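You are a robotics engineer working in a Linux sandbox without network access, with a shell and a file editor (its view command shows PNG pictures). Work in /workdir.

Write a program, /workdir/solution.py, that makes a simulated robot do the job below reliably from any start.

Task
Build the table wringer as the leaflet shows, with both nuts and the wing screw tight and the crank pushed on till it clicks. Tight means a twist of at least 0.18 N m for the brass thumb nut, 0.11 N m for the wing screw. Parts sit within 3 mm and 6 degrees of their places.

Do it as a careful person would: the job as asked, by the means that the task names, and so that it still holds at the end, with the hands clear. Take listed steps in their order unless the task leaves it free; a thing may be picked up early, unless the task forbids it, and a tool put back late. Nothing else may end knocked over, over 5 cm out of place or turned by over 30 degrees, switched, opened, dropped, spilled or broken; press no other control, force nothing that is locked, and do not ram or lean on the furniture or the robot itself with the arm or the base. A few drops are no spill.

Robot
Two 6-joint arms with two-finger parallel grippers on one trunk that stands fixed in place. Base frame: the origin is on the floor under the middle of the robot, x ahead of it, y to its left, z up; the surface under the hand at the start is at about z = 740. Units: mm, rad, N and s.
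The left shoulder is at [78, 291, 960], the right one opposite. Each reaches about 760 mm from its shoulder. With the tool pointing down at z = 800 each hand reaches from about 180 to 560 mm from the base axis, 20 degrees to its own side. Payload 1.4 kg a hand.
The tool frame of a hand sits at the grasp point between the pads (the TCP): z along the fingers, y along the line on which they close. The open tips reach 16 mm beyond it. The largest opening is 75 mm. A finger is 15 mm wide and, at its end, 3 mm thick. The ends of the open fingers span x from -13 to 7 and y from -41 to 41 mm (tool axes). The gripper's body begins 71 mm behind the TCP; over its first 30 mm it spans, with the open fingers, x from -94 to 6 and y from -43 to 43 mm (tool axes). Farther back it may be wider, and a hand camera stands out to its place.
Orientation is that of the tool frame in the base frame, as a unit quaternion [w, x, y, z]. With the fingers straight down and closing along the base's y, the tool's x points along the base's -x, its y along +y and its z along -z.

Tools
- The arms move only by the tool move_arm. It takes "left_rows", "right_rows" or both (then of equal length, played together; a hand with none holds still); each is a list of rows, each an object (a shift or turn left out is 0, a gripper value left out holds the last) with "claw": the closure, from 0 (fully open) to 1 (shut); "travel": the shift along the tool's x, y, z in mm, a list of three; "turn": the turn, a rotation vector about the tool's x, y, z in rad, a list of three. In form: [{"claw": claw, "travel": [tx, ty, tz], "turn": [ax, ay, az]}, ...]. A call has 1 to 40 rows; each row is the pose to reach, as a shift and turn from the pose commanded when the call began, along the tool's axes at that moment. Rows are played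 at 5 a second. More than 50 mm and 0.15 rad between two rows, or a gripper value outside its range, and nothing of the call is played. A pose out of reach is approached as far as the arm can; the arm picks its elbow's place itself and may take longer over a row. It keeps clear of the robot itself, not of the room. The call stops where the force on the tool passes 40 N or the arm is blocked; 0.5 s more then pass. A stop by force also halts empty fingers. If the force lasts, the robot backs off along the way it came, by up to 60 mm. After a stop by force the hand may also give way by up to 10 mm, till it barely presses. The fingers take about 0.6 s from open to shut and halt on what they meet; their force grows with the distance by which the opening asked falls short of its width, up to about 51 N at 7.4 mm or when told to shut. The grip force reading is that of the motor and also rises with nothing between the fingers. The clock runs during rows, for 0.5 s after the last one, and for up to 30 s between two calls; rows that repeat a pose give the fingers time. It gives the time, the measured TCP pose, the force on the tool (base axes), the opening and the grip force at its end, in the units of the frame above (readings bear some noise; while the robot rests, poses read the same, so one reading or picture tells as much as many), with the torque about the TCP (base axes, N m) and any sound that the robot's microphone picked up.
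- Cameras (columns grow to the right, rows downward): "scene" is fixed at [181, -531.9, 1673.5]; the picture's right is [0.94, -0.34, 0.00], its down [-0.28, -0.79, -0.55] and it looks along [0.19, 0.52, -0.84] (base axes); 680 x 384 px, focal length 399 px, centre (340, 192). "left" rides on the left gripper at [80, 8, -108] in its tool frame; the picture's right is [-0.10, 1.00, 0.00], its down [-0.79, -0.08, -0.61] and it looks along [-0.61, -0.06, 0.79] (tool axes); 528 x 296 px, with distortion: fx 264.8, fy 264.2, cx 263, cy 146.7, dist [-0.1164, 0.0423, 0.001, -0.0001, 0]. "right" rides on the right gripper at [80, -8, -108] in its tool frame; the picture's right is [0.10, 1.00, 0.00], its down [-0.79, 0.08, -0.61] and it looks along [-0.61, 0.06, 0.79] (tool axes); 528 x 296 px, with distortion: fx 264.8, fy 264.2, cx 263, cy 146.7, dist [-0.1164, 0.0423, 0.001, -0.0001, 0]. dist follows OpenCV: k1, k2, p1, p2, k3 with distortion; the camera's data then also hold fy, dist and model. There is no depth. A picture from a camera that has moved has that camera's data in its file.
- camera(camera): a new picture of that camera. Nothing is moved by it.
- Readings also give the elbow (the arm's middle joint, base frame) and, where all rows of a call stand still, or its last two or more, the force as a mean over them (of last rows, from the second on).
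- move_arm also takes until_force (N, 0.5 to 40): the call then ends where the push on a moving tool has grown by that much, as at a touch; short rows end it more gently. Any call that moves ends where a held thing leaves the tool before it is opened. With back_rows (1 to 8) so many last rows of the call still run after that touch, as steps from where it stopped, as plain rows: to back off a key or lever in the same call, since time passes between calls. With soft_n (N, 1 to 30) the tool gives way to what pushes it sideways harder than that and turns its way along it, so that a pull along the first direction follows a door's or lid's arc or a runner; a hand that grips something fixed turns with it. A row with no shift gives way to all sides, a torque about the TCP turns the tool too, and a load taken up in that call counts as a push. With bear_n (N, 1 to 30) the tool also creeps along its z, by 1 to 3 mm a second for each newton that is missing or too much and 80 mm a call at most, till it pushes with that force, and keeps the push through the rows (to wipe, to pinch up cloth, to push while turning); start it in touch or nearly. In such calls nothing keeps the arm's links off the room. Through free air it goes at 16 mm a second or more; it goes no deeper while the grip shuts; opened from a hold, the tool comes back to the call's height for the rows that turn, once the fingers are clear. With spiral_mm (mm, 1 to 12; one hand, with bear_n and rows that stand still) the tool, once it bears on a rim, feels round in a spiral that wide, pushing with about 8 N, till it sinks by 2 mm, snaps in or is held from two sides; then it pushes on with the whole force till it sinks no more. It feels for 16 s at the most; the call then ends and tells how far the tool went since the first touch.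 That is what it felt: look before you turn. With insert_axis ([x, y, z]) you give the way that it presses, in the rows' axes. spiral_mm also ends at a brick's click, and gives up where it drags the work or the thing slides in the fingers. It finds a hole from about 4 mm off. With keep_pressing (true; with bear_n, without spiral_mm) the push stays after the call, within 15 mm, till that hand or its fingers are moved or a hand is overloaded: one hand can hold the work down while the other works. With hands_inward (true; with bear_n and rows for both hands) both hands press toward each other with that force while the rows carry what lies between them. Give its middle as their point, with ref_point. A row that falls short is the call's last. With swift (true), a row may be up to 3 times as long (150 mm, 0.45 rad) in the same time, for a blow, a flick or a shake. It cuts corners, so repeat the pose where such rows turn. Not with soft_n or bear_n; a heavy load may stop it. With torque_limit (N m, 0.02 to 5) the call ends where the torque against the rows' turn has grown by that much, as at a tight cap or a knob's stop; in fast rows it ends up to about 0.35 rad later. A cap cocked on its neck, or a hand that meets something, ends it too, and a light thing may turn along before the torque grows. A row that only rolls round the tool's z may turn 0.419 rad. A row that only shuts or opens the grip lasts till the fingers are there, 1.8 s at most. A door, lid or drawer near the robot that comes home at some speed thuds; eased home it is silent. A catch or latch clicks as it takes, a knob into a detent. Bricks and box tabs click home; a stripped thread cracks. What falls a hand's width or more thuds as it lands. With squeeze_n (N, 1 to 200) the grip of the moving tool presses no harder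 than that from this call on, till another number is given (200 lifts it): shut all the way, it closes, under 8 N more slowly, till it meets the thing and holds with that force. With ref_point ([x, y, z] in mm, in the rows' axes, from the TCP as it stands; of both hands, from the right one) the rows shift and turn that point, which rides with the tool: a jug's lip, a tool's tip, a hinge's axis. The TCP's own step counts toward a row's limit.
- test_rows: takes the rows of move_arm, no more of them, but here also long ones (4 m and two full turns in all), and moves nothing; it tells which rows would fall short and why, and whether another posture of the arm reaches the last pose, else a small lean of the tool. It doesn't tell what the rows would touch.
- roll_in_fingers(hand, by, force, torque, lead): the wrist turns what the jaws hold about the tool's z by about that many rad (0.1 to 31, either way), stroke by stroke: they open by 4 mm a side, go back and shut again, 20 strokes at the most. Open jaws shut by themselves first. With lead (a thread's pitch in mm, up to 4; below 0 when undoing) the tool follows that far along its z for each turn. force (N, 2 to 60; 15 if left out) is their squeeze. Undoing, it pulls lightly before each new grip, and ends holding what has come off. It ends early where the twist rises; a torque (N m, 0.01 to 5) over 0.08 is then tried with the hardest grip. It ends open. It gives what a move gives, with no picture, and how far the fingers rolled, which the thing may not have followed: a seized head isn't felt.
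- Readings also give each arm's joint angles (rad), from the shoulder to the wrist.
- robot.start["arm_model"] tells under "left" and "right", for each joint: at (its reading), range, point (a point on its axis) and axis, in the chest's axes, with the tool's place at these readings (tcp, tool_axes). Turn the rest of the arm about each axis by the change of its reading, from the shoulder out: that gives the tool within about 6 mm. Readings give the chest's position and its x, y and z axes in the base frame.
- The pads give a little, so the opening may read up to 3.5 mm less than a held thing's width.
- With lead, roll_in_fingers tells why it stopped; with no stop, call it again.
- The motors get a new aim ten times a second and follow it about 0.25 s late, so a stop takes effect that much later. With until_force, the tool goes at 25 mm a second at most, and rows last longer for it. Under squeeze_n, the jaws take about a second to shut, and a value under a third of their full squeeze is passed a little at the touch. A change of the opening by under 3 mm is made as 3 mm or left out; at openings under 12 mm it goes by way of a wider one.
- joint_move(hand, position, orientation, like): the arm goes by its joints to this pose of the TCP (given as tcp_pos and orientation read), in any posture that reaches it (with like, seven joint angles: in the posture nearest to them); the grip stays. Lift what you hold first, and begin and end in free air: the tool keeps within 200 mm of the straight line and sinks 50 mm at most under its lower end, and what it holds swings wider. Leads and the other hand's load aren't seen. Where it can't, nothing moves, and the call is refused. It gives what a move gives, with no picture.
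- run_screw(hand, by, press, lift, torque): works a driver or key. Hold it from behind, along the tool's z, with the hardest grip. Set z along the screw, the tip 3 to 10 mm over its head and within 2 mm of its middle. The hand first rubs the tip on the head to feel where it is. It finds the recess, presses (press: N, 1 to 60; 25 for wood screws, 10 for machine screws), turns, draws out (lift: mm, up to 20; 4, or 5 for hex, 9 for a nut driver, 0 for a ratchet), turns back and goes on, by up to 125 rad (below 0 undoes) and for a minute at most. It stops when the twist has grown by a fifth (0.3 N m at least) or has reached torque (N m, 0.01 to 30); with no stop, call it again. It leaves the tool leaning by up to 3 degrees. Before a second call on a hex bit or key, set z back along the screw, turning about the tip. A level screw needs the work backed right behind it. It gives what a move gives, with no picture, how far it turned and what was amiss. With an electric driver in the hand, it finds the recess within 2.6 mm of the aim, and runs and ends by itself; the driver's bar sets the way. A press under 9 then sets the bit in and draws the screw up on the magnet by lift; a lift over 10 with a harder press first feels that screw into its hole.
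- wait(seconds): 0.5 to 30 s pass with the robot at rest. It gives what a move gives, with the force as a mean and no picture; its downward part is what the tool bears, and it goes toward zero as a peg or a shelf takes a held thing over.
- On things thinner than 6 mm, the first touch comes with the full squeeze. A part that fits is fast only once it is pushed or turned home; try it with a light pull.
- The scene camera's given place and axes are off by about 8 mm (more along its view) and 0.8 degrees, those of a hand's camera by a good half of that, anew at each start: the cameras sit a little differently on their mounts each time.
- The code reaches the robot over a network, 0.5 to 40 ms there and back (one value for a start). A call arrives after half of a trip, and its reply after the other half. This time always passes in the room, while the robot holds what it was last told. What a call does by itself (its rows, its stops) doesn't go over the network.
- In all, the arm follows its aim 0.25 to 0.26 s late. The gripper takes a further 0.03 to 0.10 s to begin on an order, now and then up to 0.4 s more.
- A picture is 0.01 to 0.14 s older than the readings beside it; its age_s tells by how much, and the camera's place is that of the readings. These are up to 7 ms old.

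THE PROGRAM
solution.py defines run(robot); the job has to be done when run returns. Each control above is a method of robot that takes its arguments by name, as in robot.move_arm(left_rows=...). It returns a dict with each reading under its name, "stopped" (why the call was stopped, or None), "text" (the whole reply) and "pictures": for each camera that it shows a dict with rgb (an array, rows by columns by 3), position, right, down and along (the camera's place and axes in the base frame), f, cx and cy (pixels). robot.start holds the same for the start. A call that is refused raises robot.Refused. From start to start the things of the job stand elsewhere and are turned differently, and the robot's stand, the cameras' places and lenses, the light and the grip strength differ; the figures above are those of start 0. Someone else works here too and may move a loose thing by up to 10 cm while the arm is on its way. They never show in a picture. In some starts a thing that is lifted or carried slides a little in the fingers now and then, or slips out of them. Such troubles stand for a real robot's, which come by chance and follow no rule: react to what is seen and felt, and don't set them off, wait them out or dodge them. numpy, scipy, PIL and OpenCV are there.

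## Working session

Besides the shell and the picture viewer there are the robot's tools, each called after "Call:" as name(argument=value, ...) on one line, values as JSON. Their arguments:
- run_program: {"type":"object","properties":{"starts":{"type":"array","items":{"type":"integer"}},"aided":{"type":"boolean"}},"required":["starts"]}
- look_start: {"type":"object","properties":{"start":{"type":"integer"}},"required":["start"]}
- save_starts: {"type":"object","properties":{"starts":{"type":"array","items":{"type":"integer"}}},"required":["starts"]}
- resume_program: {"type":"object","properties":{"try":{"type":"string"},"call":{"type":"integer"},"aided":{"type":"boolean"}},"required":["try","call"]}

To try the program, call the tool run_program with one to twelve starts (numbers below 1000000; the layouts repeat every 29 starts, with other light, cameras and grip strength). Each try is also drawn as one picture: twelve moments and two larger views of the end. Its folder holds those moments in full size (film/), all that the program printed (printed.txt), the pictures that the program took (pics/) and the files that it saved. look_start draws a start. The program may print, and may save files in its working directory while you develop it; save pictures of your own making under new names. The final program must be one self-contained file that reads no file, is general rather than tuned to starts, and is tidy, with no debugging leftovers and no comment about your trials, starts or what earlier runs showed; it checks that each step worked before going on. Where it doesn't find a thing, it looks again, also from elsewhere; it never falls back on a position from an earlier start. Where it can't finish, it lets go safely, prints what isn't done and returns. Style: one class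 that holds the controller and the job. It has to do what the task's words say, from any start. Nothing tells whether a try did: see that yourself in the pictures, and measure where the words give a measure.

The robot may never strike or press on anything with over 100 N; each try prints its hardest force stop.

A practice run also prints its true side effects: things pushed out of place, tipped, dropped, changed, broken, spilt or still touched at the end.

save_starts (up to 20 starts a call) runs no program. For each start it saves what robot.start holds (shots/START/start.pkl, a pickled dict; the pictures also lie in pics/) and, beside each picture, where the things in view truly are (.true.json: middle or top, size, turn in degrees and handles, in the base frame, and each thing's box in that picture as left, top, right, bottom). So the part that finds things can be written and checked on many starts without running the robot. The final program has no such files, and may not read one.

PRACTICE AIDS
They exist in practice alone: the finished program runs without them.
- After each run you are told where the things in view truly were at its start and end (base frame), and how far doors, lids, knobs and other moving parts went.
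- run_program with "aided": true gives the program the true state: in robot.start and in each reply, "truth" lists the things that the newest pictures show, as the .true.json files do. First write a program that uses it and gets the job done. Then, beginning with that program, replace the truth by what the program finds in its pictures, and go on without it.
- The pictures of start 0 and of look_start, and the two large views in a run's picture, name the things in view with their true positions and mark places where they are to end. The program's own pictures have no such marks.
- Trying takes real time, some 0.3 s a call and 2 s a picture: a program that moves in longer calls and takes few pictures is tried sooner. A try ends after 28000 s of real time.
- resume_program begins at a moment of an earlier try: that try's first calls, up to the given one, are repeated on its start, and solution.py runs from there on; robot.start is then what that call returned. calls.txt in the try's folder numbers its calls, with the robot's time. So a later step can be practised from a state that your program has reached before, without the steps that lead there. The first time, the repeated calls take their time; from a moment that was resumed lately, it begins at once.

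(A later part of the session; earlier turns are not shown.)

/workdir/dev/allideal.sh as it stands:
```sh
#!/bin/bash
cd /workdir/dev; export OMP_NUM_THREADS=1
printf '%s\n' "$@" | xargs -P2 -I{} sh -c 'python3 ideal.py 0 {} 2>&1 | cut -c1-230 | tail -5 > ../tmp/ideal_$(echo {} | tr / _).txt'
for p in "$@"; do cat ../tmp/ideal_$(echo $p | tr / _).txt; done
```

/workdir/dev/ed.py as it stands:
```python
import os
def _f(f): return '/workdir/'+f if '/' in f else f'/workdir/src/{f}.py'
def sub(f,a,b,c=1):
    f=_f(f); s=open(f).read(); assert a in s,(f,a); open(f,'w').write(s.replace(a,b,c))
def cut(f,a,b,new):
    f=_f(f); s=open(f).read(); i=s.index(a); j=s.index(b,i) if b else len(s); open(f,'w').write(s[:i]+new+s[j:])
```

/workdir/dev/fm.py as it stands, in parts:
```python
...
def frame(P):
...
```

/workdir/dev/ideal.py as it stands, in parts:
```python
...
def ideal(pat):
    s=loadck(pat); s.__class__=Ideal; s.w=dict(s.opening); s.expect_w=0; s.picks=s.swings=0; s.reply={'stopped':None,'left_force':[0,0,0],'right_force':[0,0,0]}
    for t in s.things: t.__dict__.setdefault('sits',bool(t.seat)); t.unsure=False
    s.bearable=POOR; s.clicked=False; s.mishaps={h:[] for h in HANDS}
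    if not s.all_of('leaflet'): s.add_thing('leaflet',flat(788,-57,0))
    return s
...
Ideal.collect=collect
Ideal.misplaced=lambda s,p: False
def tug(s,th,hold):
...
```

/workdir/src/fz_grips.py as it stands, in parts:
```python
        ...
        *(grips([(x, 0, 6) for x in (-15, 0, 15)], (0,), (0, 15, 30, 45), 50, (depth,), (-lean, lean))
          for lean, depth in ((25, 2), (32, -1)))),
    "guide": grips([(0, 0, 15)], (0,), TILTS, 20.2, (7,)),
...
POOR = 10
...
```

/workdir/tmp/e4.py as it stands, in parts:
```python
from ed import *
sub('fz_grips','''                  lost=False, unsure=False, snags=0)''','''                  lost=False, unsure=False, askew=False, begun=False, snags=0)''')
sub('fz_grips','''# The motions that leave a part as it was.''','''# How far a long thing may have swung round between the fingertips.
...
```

```bash
cd /workdir; cat src/l_hands.py src/m_walk.py
```

```text
    # -- picking up and putting down ------------------------------------------------------------

    def approach(self, hand, target, tolerance=1.2, tries=3, step=4.0):
        """Goes slowly to a pose, and makes up for what the readings say is missing."""
        if not self.move(hand, [self.backed(target, 16), target], (12, step), hold=1, until_force=26):
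            self.mishaps[hand].append(target)
            raise self.halted(hand)
        for _ in range(tries):
            miss = target[:3, 3] - self.tool(hand)[:3, 3]
            if norm(miss) < tolerance:
                break
            self.play(hand, [shift(0.6 * miss * min(1, 4 / norm(miss))) @ self.order[hand]], hold=1)
        if norm((target - self.tool(hand))[:3, 3]) > 10:
            self.mishaps[hand].append(target)
            self.move(hand, self.backed(self.tool(hand), 20), 8)
            raise Setback(f"the {hand} hand does not get to where it was sent")

    def pick(self, thing, leg):
        hand, width = leg.hand, GRIPS[thing.kind].width
        turn = inv(leg.start.pose) @ leg.start.poses[leg.first]

        def target():
            return thing.pose @ turn @ leg.grip

        openings = np.minimum(width + np.array([24, 17, 10, 7]), OPEN)
        room = [self.clearance(hand, np.array([target(), self.backed(target(), 20)]), w, [thing]).min()
                for w in openings]
        opening = openings[np.argmax(np.minimum(room, 5))]
        self.travel(hand, self.backed(target(), 40), opening)
        self.find_again(thing, hand)
        self.approach(hand, target(), 1.8, 2)
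        self.set_fingers(hand, 0)
        if not width - 4.5 < self.width(hand) < width + 2.5:
            self.set_fingers(hand, opening)
            self.move(hand, self.backed(target(), 40), 10)
            self.doubt(thing, 12, 0.15)
            self.mishaps[hand].append(target())
            raise Setback(f"the grip on the {thing.kind} missed")
        held = inv(self.tool(hand)) @ thing.pose @ turn
        slip = untwist(held @ leg.grip) * (1, 0, 1, 0, 1, 0)
        thing.held = thing.gripped = twist(slip) @ inv(leg.grip)
        if not thing.seat:
            thing.home = self.resting(thing, thing.pose)
        thing.hand, thing.seat, thing.askew, thing.grip, self.load[hand] = hand, None, False, leg.grip, thing
        self.move(hand, shift(leg.start.way[1:]) @ target(), [8] + [20] * (len(leg.start.way) - 2))
        fit = self.check_load(hand, self.look(hand))
        if fit.share < 0.4 and fit.count > 40 and thing.model.radius > 70:
            self.move(hand, self.raised(hand, self.tool(hand), 25), 8)
            if self.check_load(hand, self.look(hand)).share < 0.4:
                thing.askew = True
                raise Setback(f"the {thing.kind} can't be made out in the fingers")

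    def press(self, hand):
        """Bears down with the fingertips; gives how far it had to aim below them."""
        before = self.reply[hand + "_force"][2]
        for mm in range(6, 25, 3):
            self.play(hand, [shift(0, 0, -3 if mm > 6 else -6) @ self.order[hand]], hold=1)
            if self.reply[hand + "_force"][2] > max(before, 0) + 7:
                break
        return mm

    def tug(self, thing, choices):
        """Brings a thing that has no proper grip to a better place, by a rough hold."""
        best = min(choices, key=lambda choice: choice.cost + min(self.cost_there(thing, choice.way), 8))
        hand, sort, grip = best.hand, best.sort, inv(thing.pose) @ best.tool
        self.travel(hand, self.backed(best.tool, 35), sort.width)
        self.find_again(thing, hand)
        tool = thing.pose @ grip
        self.approach(hand, tool, 1.8, 2)
        self.mishaps[hand].append(tool)
        path = np.array([best.up, best.way + best.up, best.way])
        if "press" in sort.manner:
            tool = shift(0, 0, -self.press(hand)) @ tool
        if "pinch" in sort.manner:
            self.set_fingers(hand, 0, squeeze_n=20)
        if sort.manner != "pinch":
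            path = path + np.outer((0, 9, 3), unit(best.way))
        if self.width(hand) > 0.6 or thing.kind in ("pan", "beam"):
            self.move(hand, shift(path) @ tool, (6, 8, 6))
            thing.pose = shift(best.way) @ thing.pose
        self.set_fingers(hand, sort.width, squeeze_n=200)
        self.move(hand, self.backed(self.tool(hand), np.array([[15], [70]])), (6, 15))
        thing.lost = True
        self.collect([self.look(hand)])
        self.recover()

    def find_again(self, thing, hand):
        """Measures the thing that a hand is about to take; failing that, from elsewhere."""
        self.settle(hand)
        self.loosen(thing, 1.5, 1.5 / thing.model.radius)
        corners = apply(thing.pose, thing.model.corners)
        fit = self.locate(self.look(hand), thing, 0.65, insist=True)
        if not fit.good:
            here, opening = self.truly(hand, self.order[hand]), self.opening[hand]
            pic = self.look_at(apply(thing.pose, thing.model.points), [hand])
            fit = self.locate(pic, thing, 0.65, insist=True)
            fit.good = fit.good or (thing.begun and thing.model.radius > 60 and self.fit_askew(pic, thing))
            self.travel(hand, here, opening)
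            self.settle(hand)
        if not fit.good:
            thing.lost = True
        if thing.lost or norm(apply(thing.pose, thing.model.corners) - corners).max() > 25:
            raise Setback(f"the {thing.kind} is not where it was")

    def check_load(self, hand, pic):
        """Finds how the thing sits in the fingers; tells whether it could be made out."""
        thing, back, others = self.load[hand], inv(self.mount[hand]), self.occluders(pic, self.load[hand])
        J = untwist(inv(thing.gripped) @ twist(1e-4 * np.eye(6)) @ thing.gripped).T / 1e-4
        spread = J @ np.diag(np.array([1.5, 0.3, 1.2, 0.012, 0.04, 0.012]) ** 2) @ J.T + thing.model.slack
        fit = fit_edges(pic, thing.model, back @ thing.gripped, spread, others, back @ thing.held,
                        (5, 3, 2.5))
        rad = 1.5 / np.clip(thing.model.radius, 40, 60)
        for poor, mm, turns in ((0.75, 1.5, rad * np.arange(-10, 11)), (0.65, 1.5, rad * np.arange(-20, 21, 2)),
                                (0.55, 3, np.arange(-1.2, 1.2, 0.015))):
            if fit.share < poor:
                x, z, turn = grid(np.arange(-9, 9.1, mm), np.arange(-4.5, 15.1, mm), turns)
                slides = inv(thing.held) @ shift(x, 0, z) @ about((0, 0, 8), spin("y", turn)) @ thing.held
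                other = seek(pic, thing.model, back @ thing.held, slides, spread, others)
                if other.share > max(fit.share + 0.15, 0.74):
                    fit, thing.gripped = other, self.mount[hand] @ other.T
        if fit.share > 0.6:
            thing.held, thing.askew = self.mount[hand] @ fit.T, False
        return fit

    def let_go(self, hand, pose, slack, doubt=(2.0, 0.03)):
        """Opens the fingers and draws back; the thing is then expected at a pose."""
        thing = self.load[hand]
        self.set_fingers(hand, self.width(hand) + slack + 2)
        thing.pose, thing.hand, self.load[hand] = pose, None, None
        self.doubt(thing, *doubt)
        tool = self.truly(hand, self.order[hand])
        self.move(hand, [self.backed(tool, 14), self.backed(tool, 38)], [6, 15], hold=1)
        self.settle(hand)

    def set_down(self, thing, place, pose):
        """Lays a thing down level; one that has turned too far in the fingers, on its lowest edge."""
        hand, hover = thing.hand, shift(place.way[-1]) @ pose @ thing.grip
        self.travel(hand, self.raised(hand, hover, 0.6 * thing.model.radius) if thing.askew else hover)
        self.settle(hand)
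        self.check_load(hand, self.look(hand))
        target = pose @ inv(thing.held)
        if thing.askew or not self.feasible(hand, np.array([target, self.backed(target, 35)]), 0.01):
            target = pose @ thing.grip
            low = [apply(T, thing.model.corners)[:, 2].min() for T in (pose, target @ thing.held)]
            target = shift(0, 0, max(low[0] - low[1], 0)) @ target
        if not (self.move(hand, shift(0, 0, 12) @ target, 12, hold=0, until_force=26) or thing.askew):
            self.mishaps[hand].append(target)
            raise self.halted(hand)
        self.move(hand, shift(0, 0, -1) @ target, 4, hold=1, until_force=26)
        self.let_go(hand, place.pose, 10, (3, 0.05))
        thing.lost, thing.askew = not self.locate(self.look(hand), thing).good and thing.askew, False

    def feasible(self, hand, tools, margin=0.04):
        """Whether a hand, as it is, can take all of some poses."""
        return (self.reach(hand, tools).min() > margin
                and self.clearance(hand, tools, self.width(hand), alone=True).min() > 0)

    def put_back(self, thing):
        """Sets a thing down where it was taken from, or else on any place that the grip allows."""
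        for place in [thing.home] + self.stopovers(thing):
            for pose in place.poses:
                if (self.feasible(thing.hand, shift(place.way) @ pose @ thing.grip)
                        and self.headroom(thing, pose[None])[0] > 1
                        and not self.shunned(thing.hand, pose @ thing.grip) > 2.5):
                    return self.set_down(thing, place, pose)
        raise Setback(f"there is no place to put down the {thing.kind}")

    # -- bringing the frame within reach --------------------------------------------------------

    def suits(self, pose):
        """Whether the pan and the rollers, from where they lie, can be brought to a frame at a pose."""
        kept, gaps = (self.things, self.frame), self.gaps_round_frame(pose, WORK_ZONE)
        staying = [thing for thing, gap in zip(self.things, gaps) if gap > 0 and thing is not self.frame]
        self.frame = thing_at("frame", pose)
        self.things = [self.frame] + staying
        try:
            for (spot,), thing in product((STEPS[0], STEPS[2], STEPS[3]), staying):
                if thing.kind == spot.kind and not (self.movable(thing) and self.pick_cost(thing) > POOR):
                    direct = not self.movable(thing) and self.bearable <= 2 * POOR
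                    if max(leg.cost for leg in self.plan(thing, self.seating(spot), direct)) > self.bearable:
                        return False
            return True
        except Setback:
            return False
        finally:
            self.things, self.frame = kept

    def stranded(self, pose):
        """The things that the frame would screen off at a pose; None if it can't be built there."""
        kept, screened = (self.things, self.frame), []
        self.frame = thing_at("frame", pose)
        self.things = [self.frame] + [thing for thing in self.things if thing.kind in FIXTURES]
        try:
            for spot in (spot for step in STEPS for spot in step):
                part = thing_at(spot.kind, pose @ spot.pose)
                self.things.append(part)
                costs = self.rate(part, self.seating(spot)).rated
                if (costs.min() > 5.5 or (spot.kind in THREADS and not self.turning(part, spot))
                        or (spot.kind == "crank" and not self.pushing(part, spot))):
                    return None
                if spot.kind == "board" and not any(
                        (costs + self.rate(part, place).rated).min() < 9.5 for place in self.perches(part)):
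                    return None
                screened += [thing for thing in kept[0] if thing.kind == spot.kind
                             and norm((thing.pose - pose)[:2, 3]) < 330 and not self.handy(thing)]
        finally:
            self.things, self.frame = kept
        return screened if all(map(self.movable, screened)) and self.suits(pose) else None

    @staticmethod
    def movable(thing):
        """Whether a thing may be set down elsewhere; a roller might roll away."""
        return thing.kind in GRIPS and "roller" not in thing.kind

    def gaps_round_frame(self, poses, zone):
        """How far each of the things lies outside a zone of the frame at each of some poses."""
        gaps = []
        for thing in self.things:
            points = apply(thing.pose, thing.model.points)
            points = points[points[:, 2] < TABLE + 60]
            if thing is self.frame or thing.lost or not len(points):
                gaps.append(np.full(poses.shape[:-2], FAR))
            else:
                points = points[np.unique((points[:, :2] / 15).round(), True, axis=0)[1]]
                gaps.append(outside(apply(inv(poses), points), zone).min(-1))
        return np.stack(gaps, -1)

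    def least_gaps(self):
        """How near the frame may come to each thing."""
        return np.minimum(self.gaps_round_frame(self.frame.pose, FOOTPRINT) - 4, 16)

    @staticmethod
    def cheek_tools(poses, end, grips):
        """Tool poses that hold one end of the frame, for each of its poses and each grip."""
        return (poses @ spin("z", (end < 0) * np.pi))[..., None, :, :] @ grips.poses

    def walks(self, stations):
        """Series of swings that end at one of some stations, the cheapest first."""
        fixed = np.array([not self.movable(thing) for thing in self.things])
        least, crowds = self.least_gaps(), self.gaps_round_frame(stations, WORK_ZONE) <= 0
        ends, angles = grid(SIGNS, np.r_[-50:0:5, 5:51:5] * DEG)
        motions = swinging(ends[:, None], angles[:, None], np.linspace(0, 1, 5))
        moves = [k for k in range(len(ends)) if self.swing_grip(ends[k], angles[k])]
        poses, paths = self.frame.pose[None], np.zeros((1, 0), int)
        touched, found = np.zeros((1, len(fixed)), bool), []
        while len(poses) and paths.shape[1] + 3 < min([walk.cost for walk in found] + [12]):
            node, move = grid(range(len(poses)), range(len(ends)) if paths.size else moves)
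            new = poses[node] @ motions[move, -1]
            misses = apart(new, stations)
            ahead = np.float32((~touched * 1.0) @ (crowds * (1 + 50 * fixed)).T + touched.sum(1)[:, None])
            best, miss = np.argsort((misses / 100 + ahead[node]).min(1)), misses.min(1)
            cells = np.c_[new[:, :2, 3] / (8 + 12 * (miss[:, None] > 100)), yaw_of(new) / 0.08]
            best = best[np.sort(np.unique(cells[best].round(), True, axis=0)[1])][:600]
            sweeps = poses[node[best], None] @ motions[move[best]]
            hit = self.gaps_round_frame(sweeps[:, 1:], FOOTPRINT).min(1) < least
            brink = apply_planes(self.table, apply(sweeps, CHEEKS))
            good = ~hit[:, fixed].any(1) & (brink < np.maximum(brink[:, :1] + 3, -25)).all((1, 2))
            tools = [self.cheek_tools(sweeps[good, ::2], ends[move[best[good]], None], grips)
                     for grips in CHEEK_GRIPS]
            tools = shift(0, 0, HEAVE) @ np.concatenate(tools, 2)
            good[good] = np.max([inverse(hand, tools)[1].min(1) for hand in HANDS], (0, 2)) > 0.2
            best = best[good]
            poses, paths = new[best], np.c_[paths[node[best]], move[best]]
            touched = touched[node[best]] | hit[good]
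            there = np.flatnonzero(miss[best] < 40)
            for k, hit in zip(there, self.gaps_round_frame(poses[there], WORK_ZONE) <= 0):
                if not hit[fixed].any():
                    found.append(Record(
                        swings=list(zip(ends[paths[k]], angles[paths[k]])), pose=poses[k],
                        in_way=[self.things[i] for i in np.flatnonzero(touched[k] | hit)],
                        cost=paths.shape[1] + (touched[k] | hit).sum() + miss[best[k]] / 15))
        return sorted(found, key=lambda walk: walk.cost)

    def swing_grip(self, end, angle):
        """The hand, the grip and its width that suit a swing best; None if there is none."""
        poses, choices = self.frame.pose @ swinging(end, angle, np.linspace(0, 1, 5)), []
        for hand, grips in product(HANDS, CHEEK_GRIPS):
            tools = self.cheek_tools(poses, end, grips)
            ends = self.backed(tools[[0, -1]], 60)
            margin = self.reach(hand, np.r_[shift(0, 0, HEAVE) @ tools, ends]).min(0)
            for k in np.flatnonzero(margin > 0.1):
                opening = min(grips.width + 24, OPEN)
                way = np.array([self.backed(tools[0, k], mm) for mm in (0, 20, 40, 60)])
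                gap = min(self.clearance(hand, way, opening, alone=True).min(),
                          self.clearance(hand, tools[:, k], opening, [self.frame], alone=True).min())
                if gap > 4:
                    choices.append((min(margin[k], 0.35) - abs(grips.tilts[k]) / 250 + min(gap, 10) / 50,
                                    hand, inv(poses[0]) @ tools[0, k], grips.width))
        return max(choices, key=lambda choice: choice[0])[1:] if choices else None

    def heave(self, hand, poses, end, grip):
        """Carries one end of the frame along a way, making up for what the arm gives under it."""
        tools = shift(0, 0, HEAVE) @ poses @ grip

        def lag(k):
            miss = (tools[k] - self.tool(hand))[:3, 3]
            tipping = 0.6 * (HEAVE - miss[2]) * end * poses[k, :3, 0]
            return (miss - tipping) * (1, 1, 0)

        if self.move(hand, tools[0], 6, hold=1):
            lead = lag(0)
            if self.move(hand, shift(lead) @ tools, 12):
                self.move(hand, shift(lead + np.clip(lag(-1), -12, 12)) @ tools[-1], 6)

    def swing(self, end, angle, hand, grip, width):
        """Lifts one end of the frame a little and swings it round the other."""
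        opening = min(width + 24, OPEN)
        self.travel(hand, self.backed(self.frame.pose @ grip, 60), opening)
        self.settle(hand)
        if not self.anchor(self.look(hand)):
            self.refind_frame()
            return
        tool = self.frame.pose @ grip
        self.approach(hand, tool, 2.5, 1)
        self.set_fingers(hand, 0)
        held = inv(self.tool(hand)) @ self.frame.pose
        if width - 4 < self.width(hand) < width + 6:
            self.heave(hand, self.frame.pose @ swinging(end, angle, np.linspace(0, 1, 9)), end, grip)
            rise = self.tool(hand)[2, 3] - tool[2, 3]
            self.play(hand, self.line(self.order[hand], [shift(0, 0, -rise - 6) @ self.order[hand]], 4))
        self.relax(hand)
        pose = self.tool(hand) @ held
        self.frame.pose = flat(*pose[:2, 3], yaw_of(pose))
        self.doubt(self.frame, 7, 0.06)
        self.set_fingers(hand, opening)
        self.settle(hand)
        tool = self.truly(hand, self.order[hand])
        self.move(hand, [self.backed(tool, 15), self.backed(tool, 50), self.raised(hand, tool, 90)],
                  [6, 14, 14])
        if not self.anchor(self.look(hand), 0.78):
            self.refind_frame()

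    def seek_frame(self, pic):
        """Looks for the frame all over a picture; its parts have gone with it."""
        riders, kept = [t for t in self.things if t.seat or t is self.frame], self.things
        self.things = [t for t in kept if not (t.seat or t is self.frame)]
        found, self.things = self.frame_guesses([pic]), kept
        if found:
            motion = min(found[0][1] @ HALF_TURNS @ inv(self.frame.pose), key=lambda T: abs(yaw_of(T)))
            for thing in riders:
                thing.pose = motion @ thing.pose
            self.loosen(self.frame, 25, 0.12)
        return bool(found) and self.anchor(pic)

    def refind_frame(self):
        """Looks at the frame from elsewhere, till two pictures in a row agree on its place."""
        self.shaken, hands, agreed = True, HANDS, False
        for mm in (3, 3, 8, 14, 20, 30, 30, 30, 30):
            points = apply(self.frame.pose, self.frame.model.points[::10])
            if not agreed:
                self.loosen(self.frame, mm, mm / 200)
            try:
                pic = self.look_at(points, hands)
            except Setback:
                pic = self.look_at(points)
            if self.anchor(pic):
                self.shaken, agreed = not agreed, True
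                if not self.shaken:
                    return
            else:
                agreed = mm > 5 and self.seek_frame(pic)
            hands = [OTHER[pic.hand]]
        raise Setback("the frame is not where it should be")

    def parking(self, thing, walk):
        """A place where the frame will not come, and from which a thing can be fetched later."""
        sweep, pose = [], self.frame.pose
        for end, angle in walk.swings:
            sweep += list(pose @ swinging(end, angle, np.linspace(0, 1, 5)))
            pose = sweep[-1]
        zones = [(np.array(sweep + [pose]), FOOTPRINT), (pose[None], WORK_ZONE)]
        start, best = self.rate(thing, self.source(thing)), (POOR + 6, None)
        for room, spacing in ((22, 30), (12, 15)):
            poses, gap = self.free_spots(thing, zones, room, spacing)
            xy = apply(poses, thing.model.middle)[:, :2]
            spans = np.min([abs(norm(xy - shoulder(hand)[:2]) - 330) for hand in HANDS], 0)
            wish = spans + 0.25 * norm(xy - thing.pose[:2, 3]) - 3 * np.minimum(gap, 40)
            for k in np.argsort(wish)[:30]:
                place, kept = self.resting(thing, poses[k]), self.frame.pose
                self.frame.pose = pose
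                later = self.rate(thing, place).rated.min()
                self.frame.pose = kept
                cost = min((self.rate(thing, place).rated + start.rated).min(), 6) + later
                best = min(best, (cost, place), key=lambda b: b[0])
                if cost < 1.5:
                    break
            if best[0] < 5:
                break
        return best[1]

    def has_room(self, walk):
        """Whether all that is in the way of a walk can be put elsewhere."""
        kept = [thing.pose for thing in walk.in_way]
        try:
            for thing in walk.in_way:
                place = self.parking(thing, walk)
                if place is None:
                    return False
                thing.pose = place.pose
            return True
        finally:
            for thing, pose in zip(walk.in_way, kept):
                thing.pose = pose

    def next_walk(self):
        """The best walk for the frame, which may be none at all, with the things in its way."""
        def options():
            gaps = self.gaps_round_frame(self.frame.pose, WORK_ZONE)
            near = [thing for thing, gap in zip(self.things, gaps) if gap <= 0 and self.movable(thing)]
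            yield Record(swings=[], pose=self.frame.pose, in_way=near)
            stations = STATIONS[apply_planes(self.table, apply(STATIONS, CHEEKS)).max(1) < -25]
            for _ in range(6):
                walks = self.walks(stations) if len(stations) else []
                for _ in range(5):
                    if walks:
                        yield walks[0]
                        tried = walks[0].pose[None]
                        walks = [walk for walk in walks if apart(tried, walk.pose[None]) > 25]
                        stations = stations[apart(tried, stations)[0] > 50]

        for walk in options():
            screened = self.stranded(walk.pose)
            if screened is not None:
                things = list({id(thing): thing for thing in walk.in_way + screened}.values())
                walk.in_way = sorted(filter(self.handy, things), key=lambda thing: -thing.model.radius)
                if walk.swings:
                    sweep = self.frame.pose @ swinging(*walk.swings[0], np.linspace(0.25, 1, 4))
                    hit = self.gaps_round_frame(sweep, FOOTPRINT).min(0) < self.least_gaps()
                    things = [self.things[k] for k in np.flatnonzero(hit)]
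                if all(any(thing is other for other in walk.in_way) for thing in things):
                    if self.has_room(walk):
                        return walk
        self.bearable += POOR
        raise Setback("no way is found to bring the frame within reach")

    def place_frame(self):
        """Walks the frame, like a cupboard, to where both arms can work on it."""
        for _ in range(16):
            walk = self.next_walk()
            for thing in walk.in_way:
                place = self.parking(thing, walk)
                if place is None:
                    raise Setback(f"there is no room for the {thing.kind}")
                self.set_down(thing, place, place.poses[self.bring(thing, place).last])
            if not walk.swings:
                self.station = self.frame.pose
                return
            grip = self.swing_grip(*walk.swings[0])
            if grip:
                self.swing(*walk.swings[0], *grip)
        raise Setback("the frame does not come within reach")
```

```bash
cd /workdir; cat src/n_job.py src/z_run.py
```

```text
    # -- putting parts in -----------------------------------------------------------------------

    def bring(self, thing, goal):
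        """Picks a thing up with a grip that suits its goal, if need be by way of other places."""
        for _ in range(8):
            cost = self.pick_cost(thing)
            choices = list(self.tug_choices(thing)) if cost > POOR else []
            if choices:
                self.tug(thing, choices)
                continue
            if np.isinf(cost):
                thing.lost = not thing.seat
                raise Setback(f"the {thing.kind} is out of reach")
            leg = self.plan(thing, goal)[0]
            self.pick(thing, leg)
            if leg.end is goal:
                return leg
            self.set_down(thing, leg.end, leg.end.poses[leg.last])
        raise Setback(f"the {thing.kind} does not get nearer to its place")

    def seat_tool(self, leg, mm):
        """The tool's pose that holds a leg's part at a distance from its seat."""
        return (self.frame.pose @ shift(mm * leg.spot.axis + leg.aside) @ leg.spot.pose @ leg.turn
                @ inv(leg.thing.held))

    def offset(self, leg):
        """The way from the seat to the held part, in the frame's axes."""
        return (inv(self.frame.pose) @ self.tool(leg.hand) @ leg.thing.held - leg.spot.pose)[:3, 3]

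    def level(self, leg):
        return self.offset(leg) @ leg.spot.axis

    def advance(self, leg, way, steer=False, step=4, **options):
        """Shifts a part along the frame's axes; the order keeps its lead on the lagging arm.

        Steering also makes up for what the part is off the line into its seat."""
        hand, tool, held = leg.hand, self.tool(leg.hand), leg.thing.held
        motion = shift(self.frame.pose[:3, :3] @ way)
        if steer:
            part, goal = tool @ held, self.seat_tool(leg, self.level(leg)) @ held
            turn = spin("z", 0.6 * yaw_of(goal @ inv(part)) * (leg.thing.model.radius > 70))
            motion = motion @ shift(0.8 * (goal - part)[:3, 3]) @ about(part[:3, 3], turn)
        here, there = self.aim(hand, np.array([tool, motion @ tool]))
        order = there @ inv(here) @ self.order[hand]
        return self.play(hand, self.line(self.order[hand], [order], step), hold=1, **options)

    def creep(self, leg, axis, mm, steer_above=np.inf, free_above=np.inf):
        """Leads a part down an axis in small steps, to a level; tells whether it got there."""
        levels, step = [self.offset(leg) @ axis], 2.5 if axis[2] else 4.5
        while levels[-1] > mm + 1:
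            self.advance(leg, -min(step, levels[-1] - mm + step - 2) * axis, levels[-1] > steer_above)
            levels.append(self.offset(leg) @ axis)
            push = self.reply[leg.hand + "_force"] @ self.frame.pose[:3, :3] @ axis
            patience = 6 if levels[-1] > free_above else 3
            stuck = len(levels) >= patience and levels[-patience] - levels[-1] < 1.5
            if levels[-1] > mm + 1 and (push > 16 or stuck):
                return False
        return True

    def feel(self, leg, mm):
        """Feels round with a part that has caught; tells whether it then sank in below a level."""
        hand = leg.hand
        self.relax(hand)
        way = -leg.spot.axis @ self.frame.pose[:3, :3].T @ self.tool(hand)[:3, :3]
        self.play(hand, [self.order[hand]], hold=0, bear_n=7, spiral_mm=5, insert_axis=way.tolist())
        self.order[hand] = self.reading(hand)
        self.shake(hand, 0.4 * DEG)
        return self.level(leg) < mm and norm(np.cross(self.offset(leg), leg.spot.axis)) < 8

    def centre(self, leg):
        """Finds the middle of a roller's play between the cheeks by feel; its ends are out of sight."""
        along, ends = np.array([1.0, 0, 0]), []
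        self.advance(leg, (leg.spot.touches[0] - 15 - self.level(leg)) * leg.spot.axis)
        for side, mm in ((1, 7), (-1, 19)):
            self.advance(leg, side * mm * along)
            self.creep(leg, -side * along, -18)
            ends.append(self.offset(leg)[0])
        tool, thing = self.tool(leg.hand), leg.thing
        if ends[0] - ends[1] < 22:
            thing.held = thing.gripped = (inv(tool) @ shift(-np.mean(ends) * self.frame.pose[:3, 0])
                                          @ tool @ thing.held)
        self.advance(leg, 12 * along)

    def line_up(self, leg):
        """Looks at the part and the frame together."""
        pic = self.look(leg.hand)
        if not self.anchor(pic) and self.misplaced(pic):
            self.jolted.add(leg.hand)
            raise Setback("the frame is not where it was")
        fit = self.check_load(leg.hand, pic)
        if fit.share < 0.4 and fit.count > 40 and self.level(leg) > leg.spot.touches[0]:
            leg.thing.askew = True
            raise Setback(f"the {leg.thing.kind} can't be made out in the fingers")
        slid = untwist(leg.thing.held @ leg.thing.grip)
        if norm(slid[:3]) + 40 * norm(slid[3:]) > 6 and not self.feasible(
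                leg.hand, np.array([self.seat_tool(leg, mm) for mm in (self.level(leg), leg.drop)]), 0.02):
            raise Setback(f"the {leg.thing.kind} has slid in the fingers")

    def lead_in(self, leg):
        """Leads a part past each point at which it may catch; tells whether it got to its seat."""
        spot, end, seen = leg.spot, leg.drop or leg.spot.rest - 1, np.inf
        touches = [touch for touch in spot.touches if touch > end]
        deep = spot.rest + np.clip(min(spot.touches) - spot.rest - 5.5, 2, 4.5)
        deep = max(min(spot.touches) - 12, leg.drop + 4) if leg.drop else deep
        for touch in touches + [end]:
            last, mm = touch == end, max(touch - 6, end)
            if last:
                leg.aside = spot.bias
            way = self.level(leg) - touch - (5 if last else 9)
            count = int(np.ceil((way - 2) / 20))
            clear = all(self.advance(leg, -way / count * spot.axis, True, 6, until_force=22)
                        for _ in range(count))
            if clear and touch < seen - 40 and not last:
                seen = touch
                self.line_up(leg)
            limits = (-np.inf, np.inf) if last else (touch + 1, touch + 2)
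            if not (clear and self.creep(leg, spot.axis, mm, *limits)):
                if self.level(leg) < deep:
                    break
                if not self.feel(leg, max(mm - 3, deep)):
                    return False
            if "roller" in spot.kind and touch == touches[0]:
                self.centre(leg)
        if self.level(leg) < leg.drop - 5 and leg.drop:
            self.advance(leg, (leg.drop - self.level(leg)) * spot.axis, True)
        return True

    def insert(self, thing, leg, spot):
        """Brings a part into its seat, trying a little aside where it catches, and lets go of it."""
        leg.thing, leg.spot, leg.aside = thing, spot, np.zeros(3)
        leg.turn = inv(leg.end.pose) @ leg.end.ends[leg.last]
        leg.drop = norm((leg.end.poses - leg.end.ends)[leg.last][:3, 3])
        hovers = np.array([self.seat_tool(leg, spot.free + more) for more in (24, 12, 0)])
        self.travel(leg.hand, next((T for T in hovers if self.feasible(leg.hand, T[None], 0.06)), hovers[-1]))
        self.settle(leg.hand)
        try:
            self.line_up(leg)
            self.advance(leg, np.zeros(3), True)
            sight = (self.tool(leg.hand) @ self.mount[leg.hand])[:3, 2] @ self.frame.pose[:3, :3]
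            sight = (2.5, 0, 0) if "roller" in spot.kind else unit(sight * (1 - spot.axis))
            for _ in ASIDES:
                leg.aside = np.multiply(ASIDES[thing.snags % len(ASIDES)], sight)
                thing.snags += 1
                if self.lead_in(leg):
                    if spot.kind == "crank":
                        self.relax(leg.hand)
                    pose = self.frame.pose @ shift(spot.rest * spot.axis + leg.aside) @ spot.pose @ (
                        np.eye(4) if spot.kind == "crank" else leg.turn)
                    self.let_go(leg.hand, pose, leg.end.slack)
                    return self.attach(thing, spot, pose)
                if leg.hand in self.jolted:
                    break
                self.advance(leg, (spot.touches[0] + 14 - self.level(leg)) * spot.axis, step=6)
                self.settle(leg.hand)
                self.advance(leg, (spot.touches[0] + 12 - self.level(leg)) * spot.axis, True)
            raise Setback(f"the {thing.kind} does not go in")
        except Setback:
            if thing.hand:
                self.mishaps[leg.hand].append(self.seat_tool(leg, leg.drop))
                self.advance(leg, (spot.free - self.level(leg)) * spot.axis, step=8)
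            raise

    def gauge(self, pic, thing, heights):
        """Measures the way from a part's seat to the part, trying some heights.

        Gives that way, or None, and whether the part would have had to show in its seat."""
        anchored = self.anchor(pic)
        back, others = inv(self.eye(pic)), self.occluders(pic, thing)
        axis = self.frame.pose[:3, :3] @ thing.seat.axis
        turns = WOBBLES.get(thing.kind, np.eye(4)[None])
        *sideways, lengthwise, k = grid((-1.5, 0, 1.5), (-1.5, 0, 1.5), np.arange(-4, 4.1), range(len(turns)))
        motions = shift(*np.roll([*sideways, lengthwise], int(thing.seat.axis[0]), 0)) @ turns[k]
        spread = np.diag([1.0] * 3 + [(1 / thing.model.radius) ** 2] * 3) + thing.model.slack
        fits = []
        for height in heights:
            T = back @ shift((height - self.height(thing)) * axis) @ thing.pose
            fits.append(seek(pic, thing.model, T, motions, spread, others))
            if fits[-1].share > 0.8 and fits[-1].count > 35:
                break
        merits = [(fit.share - 0.1 * (k > 0)) * (fit.count >= 12) for k, fit in enumerate(fits)]
        if max(merits) <= 0.6:
            return None, anchored and fits[0].count > 30
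        pose = inv(back) @ fits[np.argmax(merits)].T
        offset = (inv(self.frame.pose) @ pose - thing.seat.pose)[:3, 3]
        thing.pose = (shift((offset @ thing.seat.axis - self.height(thing)) * axis) @ thing.pose
                      @ spin("z", yaw_of(inv(thing.pose) @ pose) * (thing.kind == "screw")))
        return offset, True

    def inspect(self, thing, hand):
        """Tells whether a part sits in its place; a doubt is settled by views from elsewhere."""
        spot, faults, blanks = thing.seat, 0, 0
        heights = np.r_[spot.rest, np.arange(spot.rest + 8, spot.touches[0] + 4, 8)]
        points = apply(thing.pose, thing.model.points)
        for view in range(7):
            offset, exposed = self.gauge(self.look_at(points) if view else self.look(hand), thing, heights)
            if offset is None:
                blanks += exposed
            elif offset @ spot.axis < spot.rest + 6 and norm(offset[:2]) < LOOSE.get(thing.kind, np.inf):
                return True
            else:
                faults += 1
            if faults == 2 or blanks == 4:
                break
        thing.lost = not faults
        return False

    def turning(self, thing, spot):
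        """The hand, the grip and the range of angles with which a nut or screw is best turned."""
        thread, choices = THREADS[thing.kind], []
        angles = np.arange(144) * 5 * DEG
        for hand, tilt in product(HANDS, (0, 10, 20, 30)):
            grip = grips([(0, 0, thread.height)], (0,), (tilt,), 0, (thread.depth,)).poses[0]
            tools = self.frame.pose @ spot.pose @ spin("z", angles[:72]) @ grip
            good = self.reach(hand, np.stack([tools, shift(0, 0, spot.rest) @ tools])).min(0) > 0.07
            if good.any():
                good[good] = self.clearance(hand, tools[good], thread.opening, [thing], alone=True) > 4
                runs = np.flatnonzero(np.r_[True, ~np.tile(good, 2), True]) - 1
                k = np.diff(runs).argmax()
                low, high = angles[runs[k] + 1], angles[runs[k + 1] - 1]
                arc = min(high - low, np.pi)
                arc -= (arc + 1e-6) % thread.sector - 1e-6
                choices.append(Record(hand=hand, grip=grip, arc=arc, low=(low + high - arc) / 2,
                                      merit=arc / DEG - tilt))
        best = max(choices, key=lambda choice: choice.merit, default=None)
        return best if best and best.arc > 85 * DEG else None

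    def tighten(self, thing, spot):
        """Turns a nut or screw down, stroke by stroke, till it resists with the twist asked for."""
        thread, way = THREADS[thing.kind], self.turning(thing, spot)
        if way is None:
            raise Setback(f"no hand can turn the {thing.kind}")
        hand, middle, high = way.hand, way.low + way.arc / 2, way.low + way.arc + 0.05

        def tools(angles):
            at = shift(thing.pose[:3, 3]) @ spin("z", yaw_of(self.frame.pose) + angles)
            return at @ way.grip

        def arc(a, b, step):
            return self.aim(hand, tools(np.linspace(a, b, int(abs(b - a) / step) + 2)[1:]))

        self.travel(hand, self.raised(hand, tools(middle), 35), thread.opening)
        self.settle(hand)
        self.gauge(self.look(hand), thing, [self.height(thing)])
        self.approach(hand, tools(middle), 2, 1, 8)
        angle, friction, held, tight = middle, [], True, False
        for stroke in range(int((self.height(thing) + 6) / PITCH * 2 * np.pi / way.arc)):
            if stroke % 5 == 4:
                self.gauge(self.look(hand), thing, [self.height(thing)])
            start = high - (high - yaw_of(inv(self.frame.pose) @ thing.pose)) % thread.sector
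            self.play(hand, arc(angle, start, 0.26), hold=1, swift=True)
            self.set_fingers(hand, 0, squeeze_n=30)
            angle, held = start, self.width(hand) > thread.least
            if held:
                step = 0.13 if self.height(thing) > 2 else 0.08
                free = self.play(hand, arc(start, way.low, step), hold=0, torque_limit=0.15)
                angle = way.low if free else middle + wrap(yaw_of(self.tool(hand) @ inv(tools(middle))))
                friction += [self.reply[hand + "_torque"][2]] * free
                enough, twists = np.clip(np.median(friction + [0.1]), 0.05, 0.2) + thread.twist, [0]
                while not (tight or free) and angle > way.low - 0.1:
                    angle -= 0.05
                    self.move(hand, tools(angle), hold=1)
                    twists.append(self.reply[hand + "_torque"][2])
                    tight = min(twists[-2:]) >= enough
            self.set_fingers(hand, thread.opening, squeeze_n=200)
            sunk = min(PITCH * (start - angle) / 2 / np.pi, max(self.height(thing), 0))
            thing.pose = shift(0, 0, -sunk) @ thing.pose @ spin("z", angle - start)
            if tight or not held:
                break
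        self.play(hand, arc(angle, middle, 0.11), hold=0)
        self.move(hand, self.raised(hand, tools(middle), 35), 8)
        if not held:
            thing.sits = self.inspect(thing, hand)
        if not tight:
            raise Setback(f"the {thing.kind} does not get tight")

    def pushing(self, crank, spot):
        """The best way to push on the crank's hub, as a leg; None if there is none."""
        tools, axis = self.frame.pose @ spot.pose @ PUSHES.poses, self.frame.pose[:3, 0]
        ways, best = shift(np.outer((-2, 30, -45), axis))[:, None] @ tools, (np.inf, None)
        for hand in HANDS:
            margin = self.reach(hand, ways).min(0)
            for k in np.argsort(np.where(margin > 0.04, PUSHES.costs + 2 * np.maximum(
                    1 - margin / 0.25, 0) ** 2, np.inf))[:min((margin > 0.04).sum(), 60)]:
                gap = self.clearance(hand, ways[:2, k], 0, [crank] + self.all_of("wooden roller"), alone=True)
                cost = PUSHES.costs[k] + 2 * max(1 - margin[k] / 0.25, 0) ** 2 + 3 * max(
                    1 - gap.min() / 15, 0) ** 2
                if gap.min() > 4 and cost < best[0]:
                    best = cost, Record(hand=hand, spot=spot, aside=np.zeros(3), turn=np.eye(4), cost=cost,
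                                        thing=Record(held=inv(PUSHES.poses[k]), model=crank.model))
        return best[1]

    def click_home(self, crank, spot):
        """Pushes the crank, which hangs loosely on its shaft, along the shaft till it clicks."""
        leg = self.pushing(crank, spot)
        if leg is None:
            raise Setback("no hand can push the crank home")
        self.travel(leg.hand, self.seat_tool(leg, 30), 0)
        self.settle(leg.hand)
        self.anchor(self.look(leg.hand))
        for _ in range(28):
            if (not self.advance(leg, -4 * spot.axis, True, 3) or self.clicked or self.level(leg) < -14
                    or self.reply[leg.hand + "_force"] @ self.frame.pose[:3, 0] > 33):
                break
        self.move(leg.hand, self.seat_tool(leg, 30), 8)
        crank.sits = self.inspect(crank, leg.hand)
        if not (crank.sits and self.clicked):
            raise Setback("the crank does not click home")

    def height(self, thing):
        """How far a part in the frame is known to be from its seat."""
        return apply(inv(self.frame.pose), thing.pose[:3, 3]) @ thing.seat.axis - (
            thing.seat.pose[:3, 3] @ thing.seat.axis)

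    def install(self, spot):
        """Brings one part to its seat, and sees to it that it sits there."""
        if not any(t.seat for t in self.things) and apart(self.station[None], self.frame.pose[None]) > 40:
            self.place_frame()
        thing = next((thing for thing in self.things if thing.seat is spot), None)
        if thing is None or not (thing.sits or np.isinf(self.pick_cost(thing))):
            thing = thing or min((t for t in self.all_of(spot.kind) if not t.seat),
                                 key=lambda t: (not (t.begun and self.handy(t)), self.pick_cost(t)))
            thing.begun = True
            leg, self.clicked = self.bring(thing, self.seating(spot, wary=True)), False
            self.insert(thing, leg, spot)
            thing.sits = spot.kind == "crank" or self.inspect(thing, leg.hand)
            if not thing.sits:
                raise Setback(f"the {thing.kind} does not sit in its place")
            if not spot.rest and spot.kind != "crank":
                thing.pose = shift(0, 0, -self.height(thing)) @ thing.pose
        if spot.kind in THREADS:
            self.tighten(thing, spot)
        elif spot.kind == "crank" and not self.clicked:
            self.click_home(thing, spot)

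    def review(self, spot):
        """Looks whether a loose part still sits in its place, and puts it in anew if it does not."""
        for thing in self.things:
            if thing.seat is spot and thing.sits:
                thing.sits = self.inspect(thing, "left")
        self.recover()
        self.install(spot)

    # -- the job --------------------------------------------------------------------------------

    def search(self):
        """Looks for the things that have fallen or were moved, beginning where they were last."""
        lost = [thing.pose[:3, 3] for thing in self.things if thing.lost]
        if self.missing():
            away = norm(CELLS[:, None, :2] - np.array(lost)[:, :2]).min(1) if lost else abs(CELLS[:, 1]) / 8
            odds = np.exp(-(away / 110) ** 2) + 0.03 * np.exp(-(away / 350) ** 2) + 0.004
            self.comb(odds * (apply_planes(self.table, CELLS) < 0), [], 20)

    def recover(self):
        """Frees a hand that was stopped, puts back what a hand holds, and finds what is lost."""
        jolted, self.jolted = self.jolted, set()
        for hand in jolted:
            self.shaken = True
            self.move(hand, self.raised(hand, self.tool(hand), 60), 8, until_force=18)
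        for thing in filter(None, self.load.values()):
            self.put_back(thing)
        if self.shaken:
            self.refind_frame()
        self.search()
        for thing in self.things:
            if thing.lost and thing.seat:
                thing.lost = False
                thing.sits = self.inspect(thing, "left")
        if self.missing():
            raise Setback("not found: " + ", ".join(self.missing()))
        self.tell_ends(*self.all_of("wooden roller"))

    def persist(self, action, *arguments, tries=10):
        """Does a step; after a setback it puts things in order and begins the step anew."""
        for attempt in range(1, tries + 1):
            try:
                self.recover()
                return action(*arguments)
            except Setback as setback:
                print(f"Setback: {setback}.")
                if attempt == tries:
                    raise

    def release(self, hand):
        """Puts back what a hand holds; failing that, lowers it on to whatever is under it."""
        try:
            self.put_back(self.load[hand])
        except Setback:
            if self.load[hand]:
                self.move(hand, shift(0, 0, TABLE - self.tool(hand)[2, 3]) @ self.tool(hand), 5, until_force=15)
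                self.let_go(hand, self.tool(hand) @ self.load[hand].held, 10)

    def withdraw(self):
        """Sets down what the hands hold, and takes them out of the way."""
        for hand in sorted(HANDS, key=lambda hand: not self.load[hand]):
            try:
                if self.load[hand]:
                    self.release(hand)
                self.go(hand, PARKED[hand])
            except Setback as setback:
                print(f"The {hand} hand stays where it is: {setback}.")

    def work(self):
        """Does the job, or tells what is left of it."""
        spots = [spot for step in STEPS for spot in step]
        try:
            self.learn_cameras()
            self.survey()
            self.persist(self.place_frame)
            while spots:
                self.persist(self.install, spots[0])
                spots.pop(0)
            for spot in STEPS[-3][:1] + STEPS[-2]:
                self.persist(self.review, spot)
            print("The wringer is built.")
        except Exception as trouble:
            print(f"Stopped, as {trouble}. Not done: " + ", ".join(spot.kind for spot in spots) + ".")
        self.withdraw()



def run(robot):
    Wringer(robot).work()
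```

```bash
cd /workdir; cat src/g_filter.py | sed -n 1,60p; cat dev/off.py; cat dev/s13.py; cat dev/s10.py; ls runs | tail -50 | tr '\n' ' '
```

```text
class Wringer:
    """The controller of both arms, and the job."""

    def __init__(self, robot):
        self.robot, self.reply = robot, robot.start
        count = len(ARM_SPREAD)
        self.cov = np.diag(np.tile(ARM_SPREAD ** 2, 2))
        self.arm_slot = {"left": slice(0, count), "right": slice(count, 2 * count)}
        self.errors = {hand: ARM_USUAL.copy() for hand in HANDS}
        self.seen_at = {hand: np.zeros(6) for hand in HANDS}
        self.order = {hand: self.reading(hand) for hand in HANDS}
        self.opening = dict.fromkeys(HANDS, OPEN)
        self.load, self.mishaps = dict.fromkeys(HANDS), {hand: [] for hand in HANDS}
        self.mount, self.given, self.lens = {}, {}, {}
        self.things, self.frame, self.table, self.clicked = [], None, None, False
        self.bearable, self.station, self.jolted, self.shaken = POOR, None, set(), False
        self.random = np.random.default_rng(0)

    # -- what is known: the errors of the arms and the places of the things --------------------

    def add_thing(self, kind, pose, spread=(8.0, 0.1)):
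        thing = thing_at(kind, pose)
        thing.slot = len(self.cov)
        self.cov = np.pad(self.cov, (0, 3))
        self.things.append(thing)
        self.doubt(thing, *spread)
        return thing

    def doubt(self, thing, mm, rad):
        """Keeps the thing's pose as a guess that is only this good."""
        slot = slice(thing.slot, thing.slot + 3)
        self.cov[slot] = self.cov[:, slot] = 0
        self.cov[slot, slot] = np.diag([mm ** 2, mm ** 2, rad ** 2])

    def follows(self, things):
        """How the filter's state changes when these things shift and turn with the frame."""
        G = np.zeros((len(self.cov), 3))
        for thing in things:
            x, y = (thing.pose - self.frame.pose)[:2, 3]
            G[thing.slot:thing.slot + 3] = (1, 0, -y), (0, 1, x), (0, 0, 1)
        return G

    def loosen(self, thing, mm, rad):
        """Allows for a thing having moved a little; the frame takes its parts along."""
        if thing is self.frame:
            G = self.follows([t for t in self.things if t.seat or t is thing])
        else:
            G = np.eye(len(self.cov))[:, thing.slot:thing.slot + 3]
        self.cov += G * np.square((mm, mm, rad)) @ G.T

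    def attach(self, thing, spot, pose):
        """From now on a part's place is known as well as the frame's, but for its play."""
        thing.seat, thing.pose = spot, pose
        self.doubt(thing, 0, 0)
        A = np.eye(len(self.cov))
        A[:, self.frame.slot:self.frame.slot + 3] += self.follows([thing])
        self.cov = A @ self.cov @ A.T
        self.loosen(thing, 0.8, 0.8 / thing.model.radius)

    def forget_local(self, hand, q):
"""offline helpers"""
import sys,pickle,glob,time,json; sys.path.insert(0,'/workdir/dev')
exec(''.join(open(f).read() for f in sorted(glob.glob('/workdir/src/[a-y]*.py'))))
from sheet import sheet
np.set_printoptions(suppress=True,precision=2,linewidth=200)
def qpose(r,h):
    w,x,y,z=r[h+'_orientation']; T=shift(r[h+'_tcp_pos']); T[:3,:3]=Rotation.from_quat([x,y,z,w]).as_matrix(); return T
def blank():
    return Wringer(Record(start={k:v for h in HANDS for k,v in ((h+'_tcp_pos',PARKED[h][:3,3]),(h+'_orientation',np.roll(Rotation.from_matrix(PARKED[h][:3,:3]).as_quat(),1)),(h+'_width',75))}))
def offline(L,fing=None):
    s=blank()
    P=[]
    for h in HANDS:
        S=[p for p in L if p['cam']==h]
        m=np.array([inv(qpose(p['read'],h))@picture(p).given for p in S]); s.given[h]=m[0]@twist(np.median(untwist(inv(m[0])@m),0))
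        s.mount[h],q=fit_mount(h,[(picture(p),p['read'][h+'_width']) for p in S[:8]])
    for p in L:
        if p['cam']=='scene': P.append(None); continue
        h=p['cam']; pic=picture(p); pic.hand=h; pic.q=inverse(h,pic.given@inv(s.given[h]))[0]; pic.hidden=hand_mask(pic,s.mount[h],p['read'][h+'_width']); pic.tag=p['tag']; pic.raw=p; P.append(pic)
    return s,P
def draw(pic,items,s=3,box=None,gam=.7,mask=False):
    im=(255*(pic.rgb/255.)**gam).astype('u1')
    if mask: im[cv2.morphologyEx(pic.hidden.astype('u1'),cv2.MORPH_GRADIENT,np.ones((2,2)))>0]=(0,255,0)
    im=cv2.resize(im,None,fx=s,fy=s,interpolation=cv2.INTER_CUBIC)
    for i,(M,T) in enumerate(items):
        E=visible_edges(pic,M,T,[o for j,o in enumerate(items) if j!=i])
        for u in E.pixels: cv2.circle(im,tuple((((u+.5)*s-.5)*16).astype(int)),int(5*s),(255,0,255) if i%2==0 else (0,255,255),-1,cv2.LINE_AA,4)
    if box is not None: im=im[int(max(box[1],0)*s):int(box[3]*s),int(max(box[0],0)*s):int(box[2]*s)]
    return im
def crop(pic,M,T,size=330,others=()):
    u=project(pic,apply(T,M.corners)); a=np.clip(u.min(0)-8,0,[510,280]); b=np.clip(u.max(0)+8,a+10,[528,296]); im=draw(pic,[(M,T),*others],4,(*a,*b)); s=size/max(im.shape[:2]); return cv2.resize(im,None,fx=s,fy=s,interpolation=cv2.INTER_AREA)
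exec(open('/workdir/dev/hooks.py').read().split('class Dev')[0].replace('precision=1','precision=2'))
def loadck(pat):
    s=Wringer.__new__(Wringer); s.__dict__.update(_U(open(glob.glob('/workdir/runs/'+pat+'*')[0],'rb')).load()); s.__dict__.setdefault('mishaps',{h:[] for h in HANDS}); s.__dict__.setdefault('jolted',set()); s.__dict__.setdefault('shaken',False); s.__dict__.setdefault('station',s.frame.pose); [t.__dict__.setdefault(k,False) for t in s.things for k in ('askew','begun')]; [t.__dict__.setdefault('snags',0) for t in s.things]; return s
def loadpic(run,n):
    d=_U(open(f'/workdir/runs/{run}/ov/{n:04d}.pkl','rb')).load(); p=Record(**d['pic']); p.rgb=p.rgb.astype('f4'); p.odds=None; return p,d['state']
def allpics(run): return [loadpic(run,int(f[-8:-4]))[0] for f in sorted(glob.glob(f'/workdir/runs/{run}/ov/*.pkl'))]
def script(s):
    if s.frame is None: s.learn_cameras(); s.survey(); s.ck('survey')
    s.persist(s.place_frame); s.ck("placed")
    for t in list(s.things):
        if s.movable(t):
            for k in range(5):
                c=s.pick_cost(t)
                if c<=POOR: break
                s.log('far',t.kind,c,[norm((t.pose[:3,3]-shoulder(h))[:2]).round() for h in HANDS])
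                hold=list(s.tug_choices(t))
                if not hold: break
                try: s.recover(); s.tug(t,hold)
                except Setback as e: s.log('SETBACK',e); s.recover()
    s.withdraw()
def script(s): s.job()
036_start78 036_start79 036_start80 036_start81 037_start76 038_start104 038_start111 038_start88 038_start96 039_start112 039_start113 039_start114 039_start115 039_start117 039_start118 039_start125 039_start133 040_start112 040_start113 040_start114 040_start119 040_start121 040_start122 040_start123 040_start124 040_start133 041_start144 041_start149 041_start155 041_start156 041_start157 041_start158 041_start159 041_start160 041_start161 042_start173 042_start178 042_start182 042_start185 042_start186 042_start188 043_start202 043_start203 043_start207 043_start214 043_start215 043_start222 043_start223 043_start225 043_start226 
```

```bash
cd /workdir; cat > tmp/e.py <<'E'
from ed import *
sub('dev/ideal.py',"s.bearable=POOR;","s.station=s.frame.pose; s.bearable=POOR;")
sub('dev/ideal.py',"'right_force':[0,0,0]}","'right_force':[0,0,0],'text':''}")
sub('dev/ideal.py',"Ideal.misplaced=","Ideal.press=lambda s,h: 9\nIdeal.anchor=lambda s,*a,**k: True\nIdeal.misplaced=")
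sub('fz_grips',"((25, 2), (32, -1))","((25, 2), (28, 0.5))")
E
PYTHONPATH=dev python3 tmp/e.py; ls runs/043_start202 | head -30; time dev/allideal.sh '043_start202/ck*survey' '043_start203/ck*survey' '043_start207/ck*survey' '043_start214/ck*survey'
```

```text
calls.txt
ck0044_survey.pkl
ck0088_swing.pkl
ck0104_swing.pkl
ck0118_swing.pkl
ck0149_placed.pkl
ck0149_swing.pkl
ck0205_pan.pkl
ck0251_bearing.pkl
ck0319_bearing.pkl
ck0372_woodenroller.pkl
ck0414_toproller.pkl
ck0447_block.pkl
ck0526_block.pkl
ck0556_spring.pkl
ck0588_beam.pkl
ck0616_collar.pkl
ck0645_collar.pkl
ck0761_nut.pkl
ck0895_nut.pkl
ck1078_screw.pkl
ck1123_board.pkl
ck1167_board.pkl
ck1196_guide.pkl
ck1251_guide.pkl
ck1298_crank.pkl
film
film.png
log.txt
ov
  tug block [ 794. -260.] [ 764. -260.]
  tug block [ 764. -260.] [ 677. -283.]
  tug screw [ 548. -308.] [ 496. -278.]
  tug screw [ 496. -278.] [ 470. -263.]
1385s cpu212 043_start20 done picks 4 38 swings 8 calls 715 [427. 107.] -142
  tug board [ 601. -187.] [ 485. -156.]
1137s cpu83 043_start20 done picks 3 33 swings 3 calls 631 [428. 142.] 33
  tug bearing [728. 217.] [698. 165.]
  tug bearing [698. 165.] [677. 186.]
  tug bearing [677. 186.] [497. 186.]
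  tug nut [ 770. -340.] [ 562. -460.]
1131s cpu105 043_start20 done picks 2 34 swings 2 calls 618 [432.  20.] -133
  tug board [ 712. -425.] [ 502. -425.]
1227s cpu85 043_start21 done picks 4 35 swings 3 calls 646 [413.  59.] 49
real	4m34.204s
user	8m2.448s
sys	0m2.056s
```

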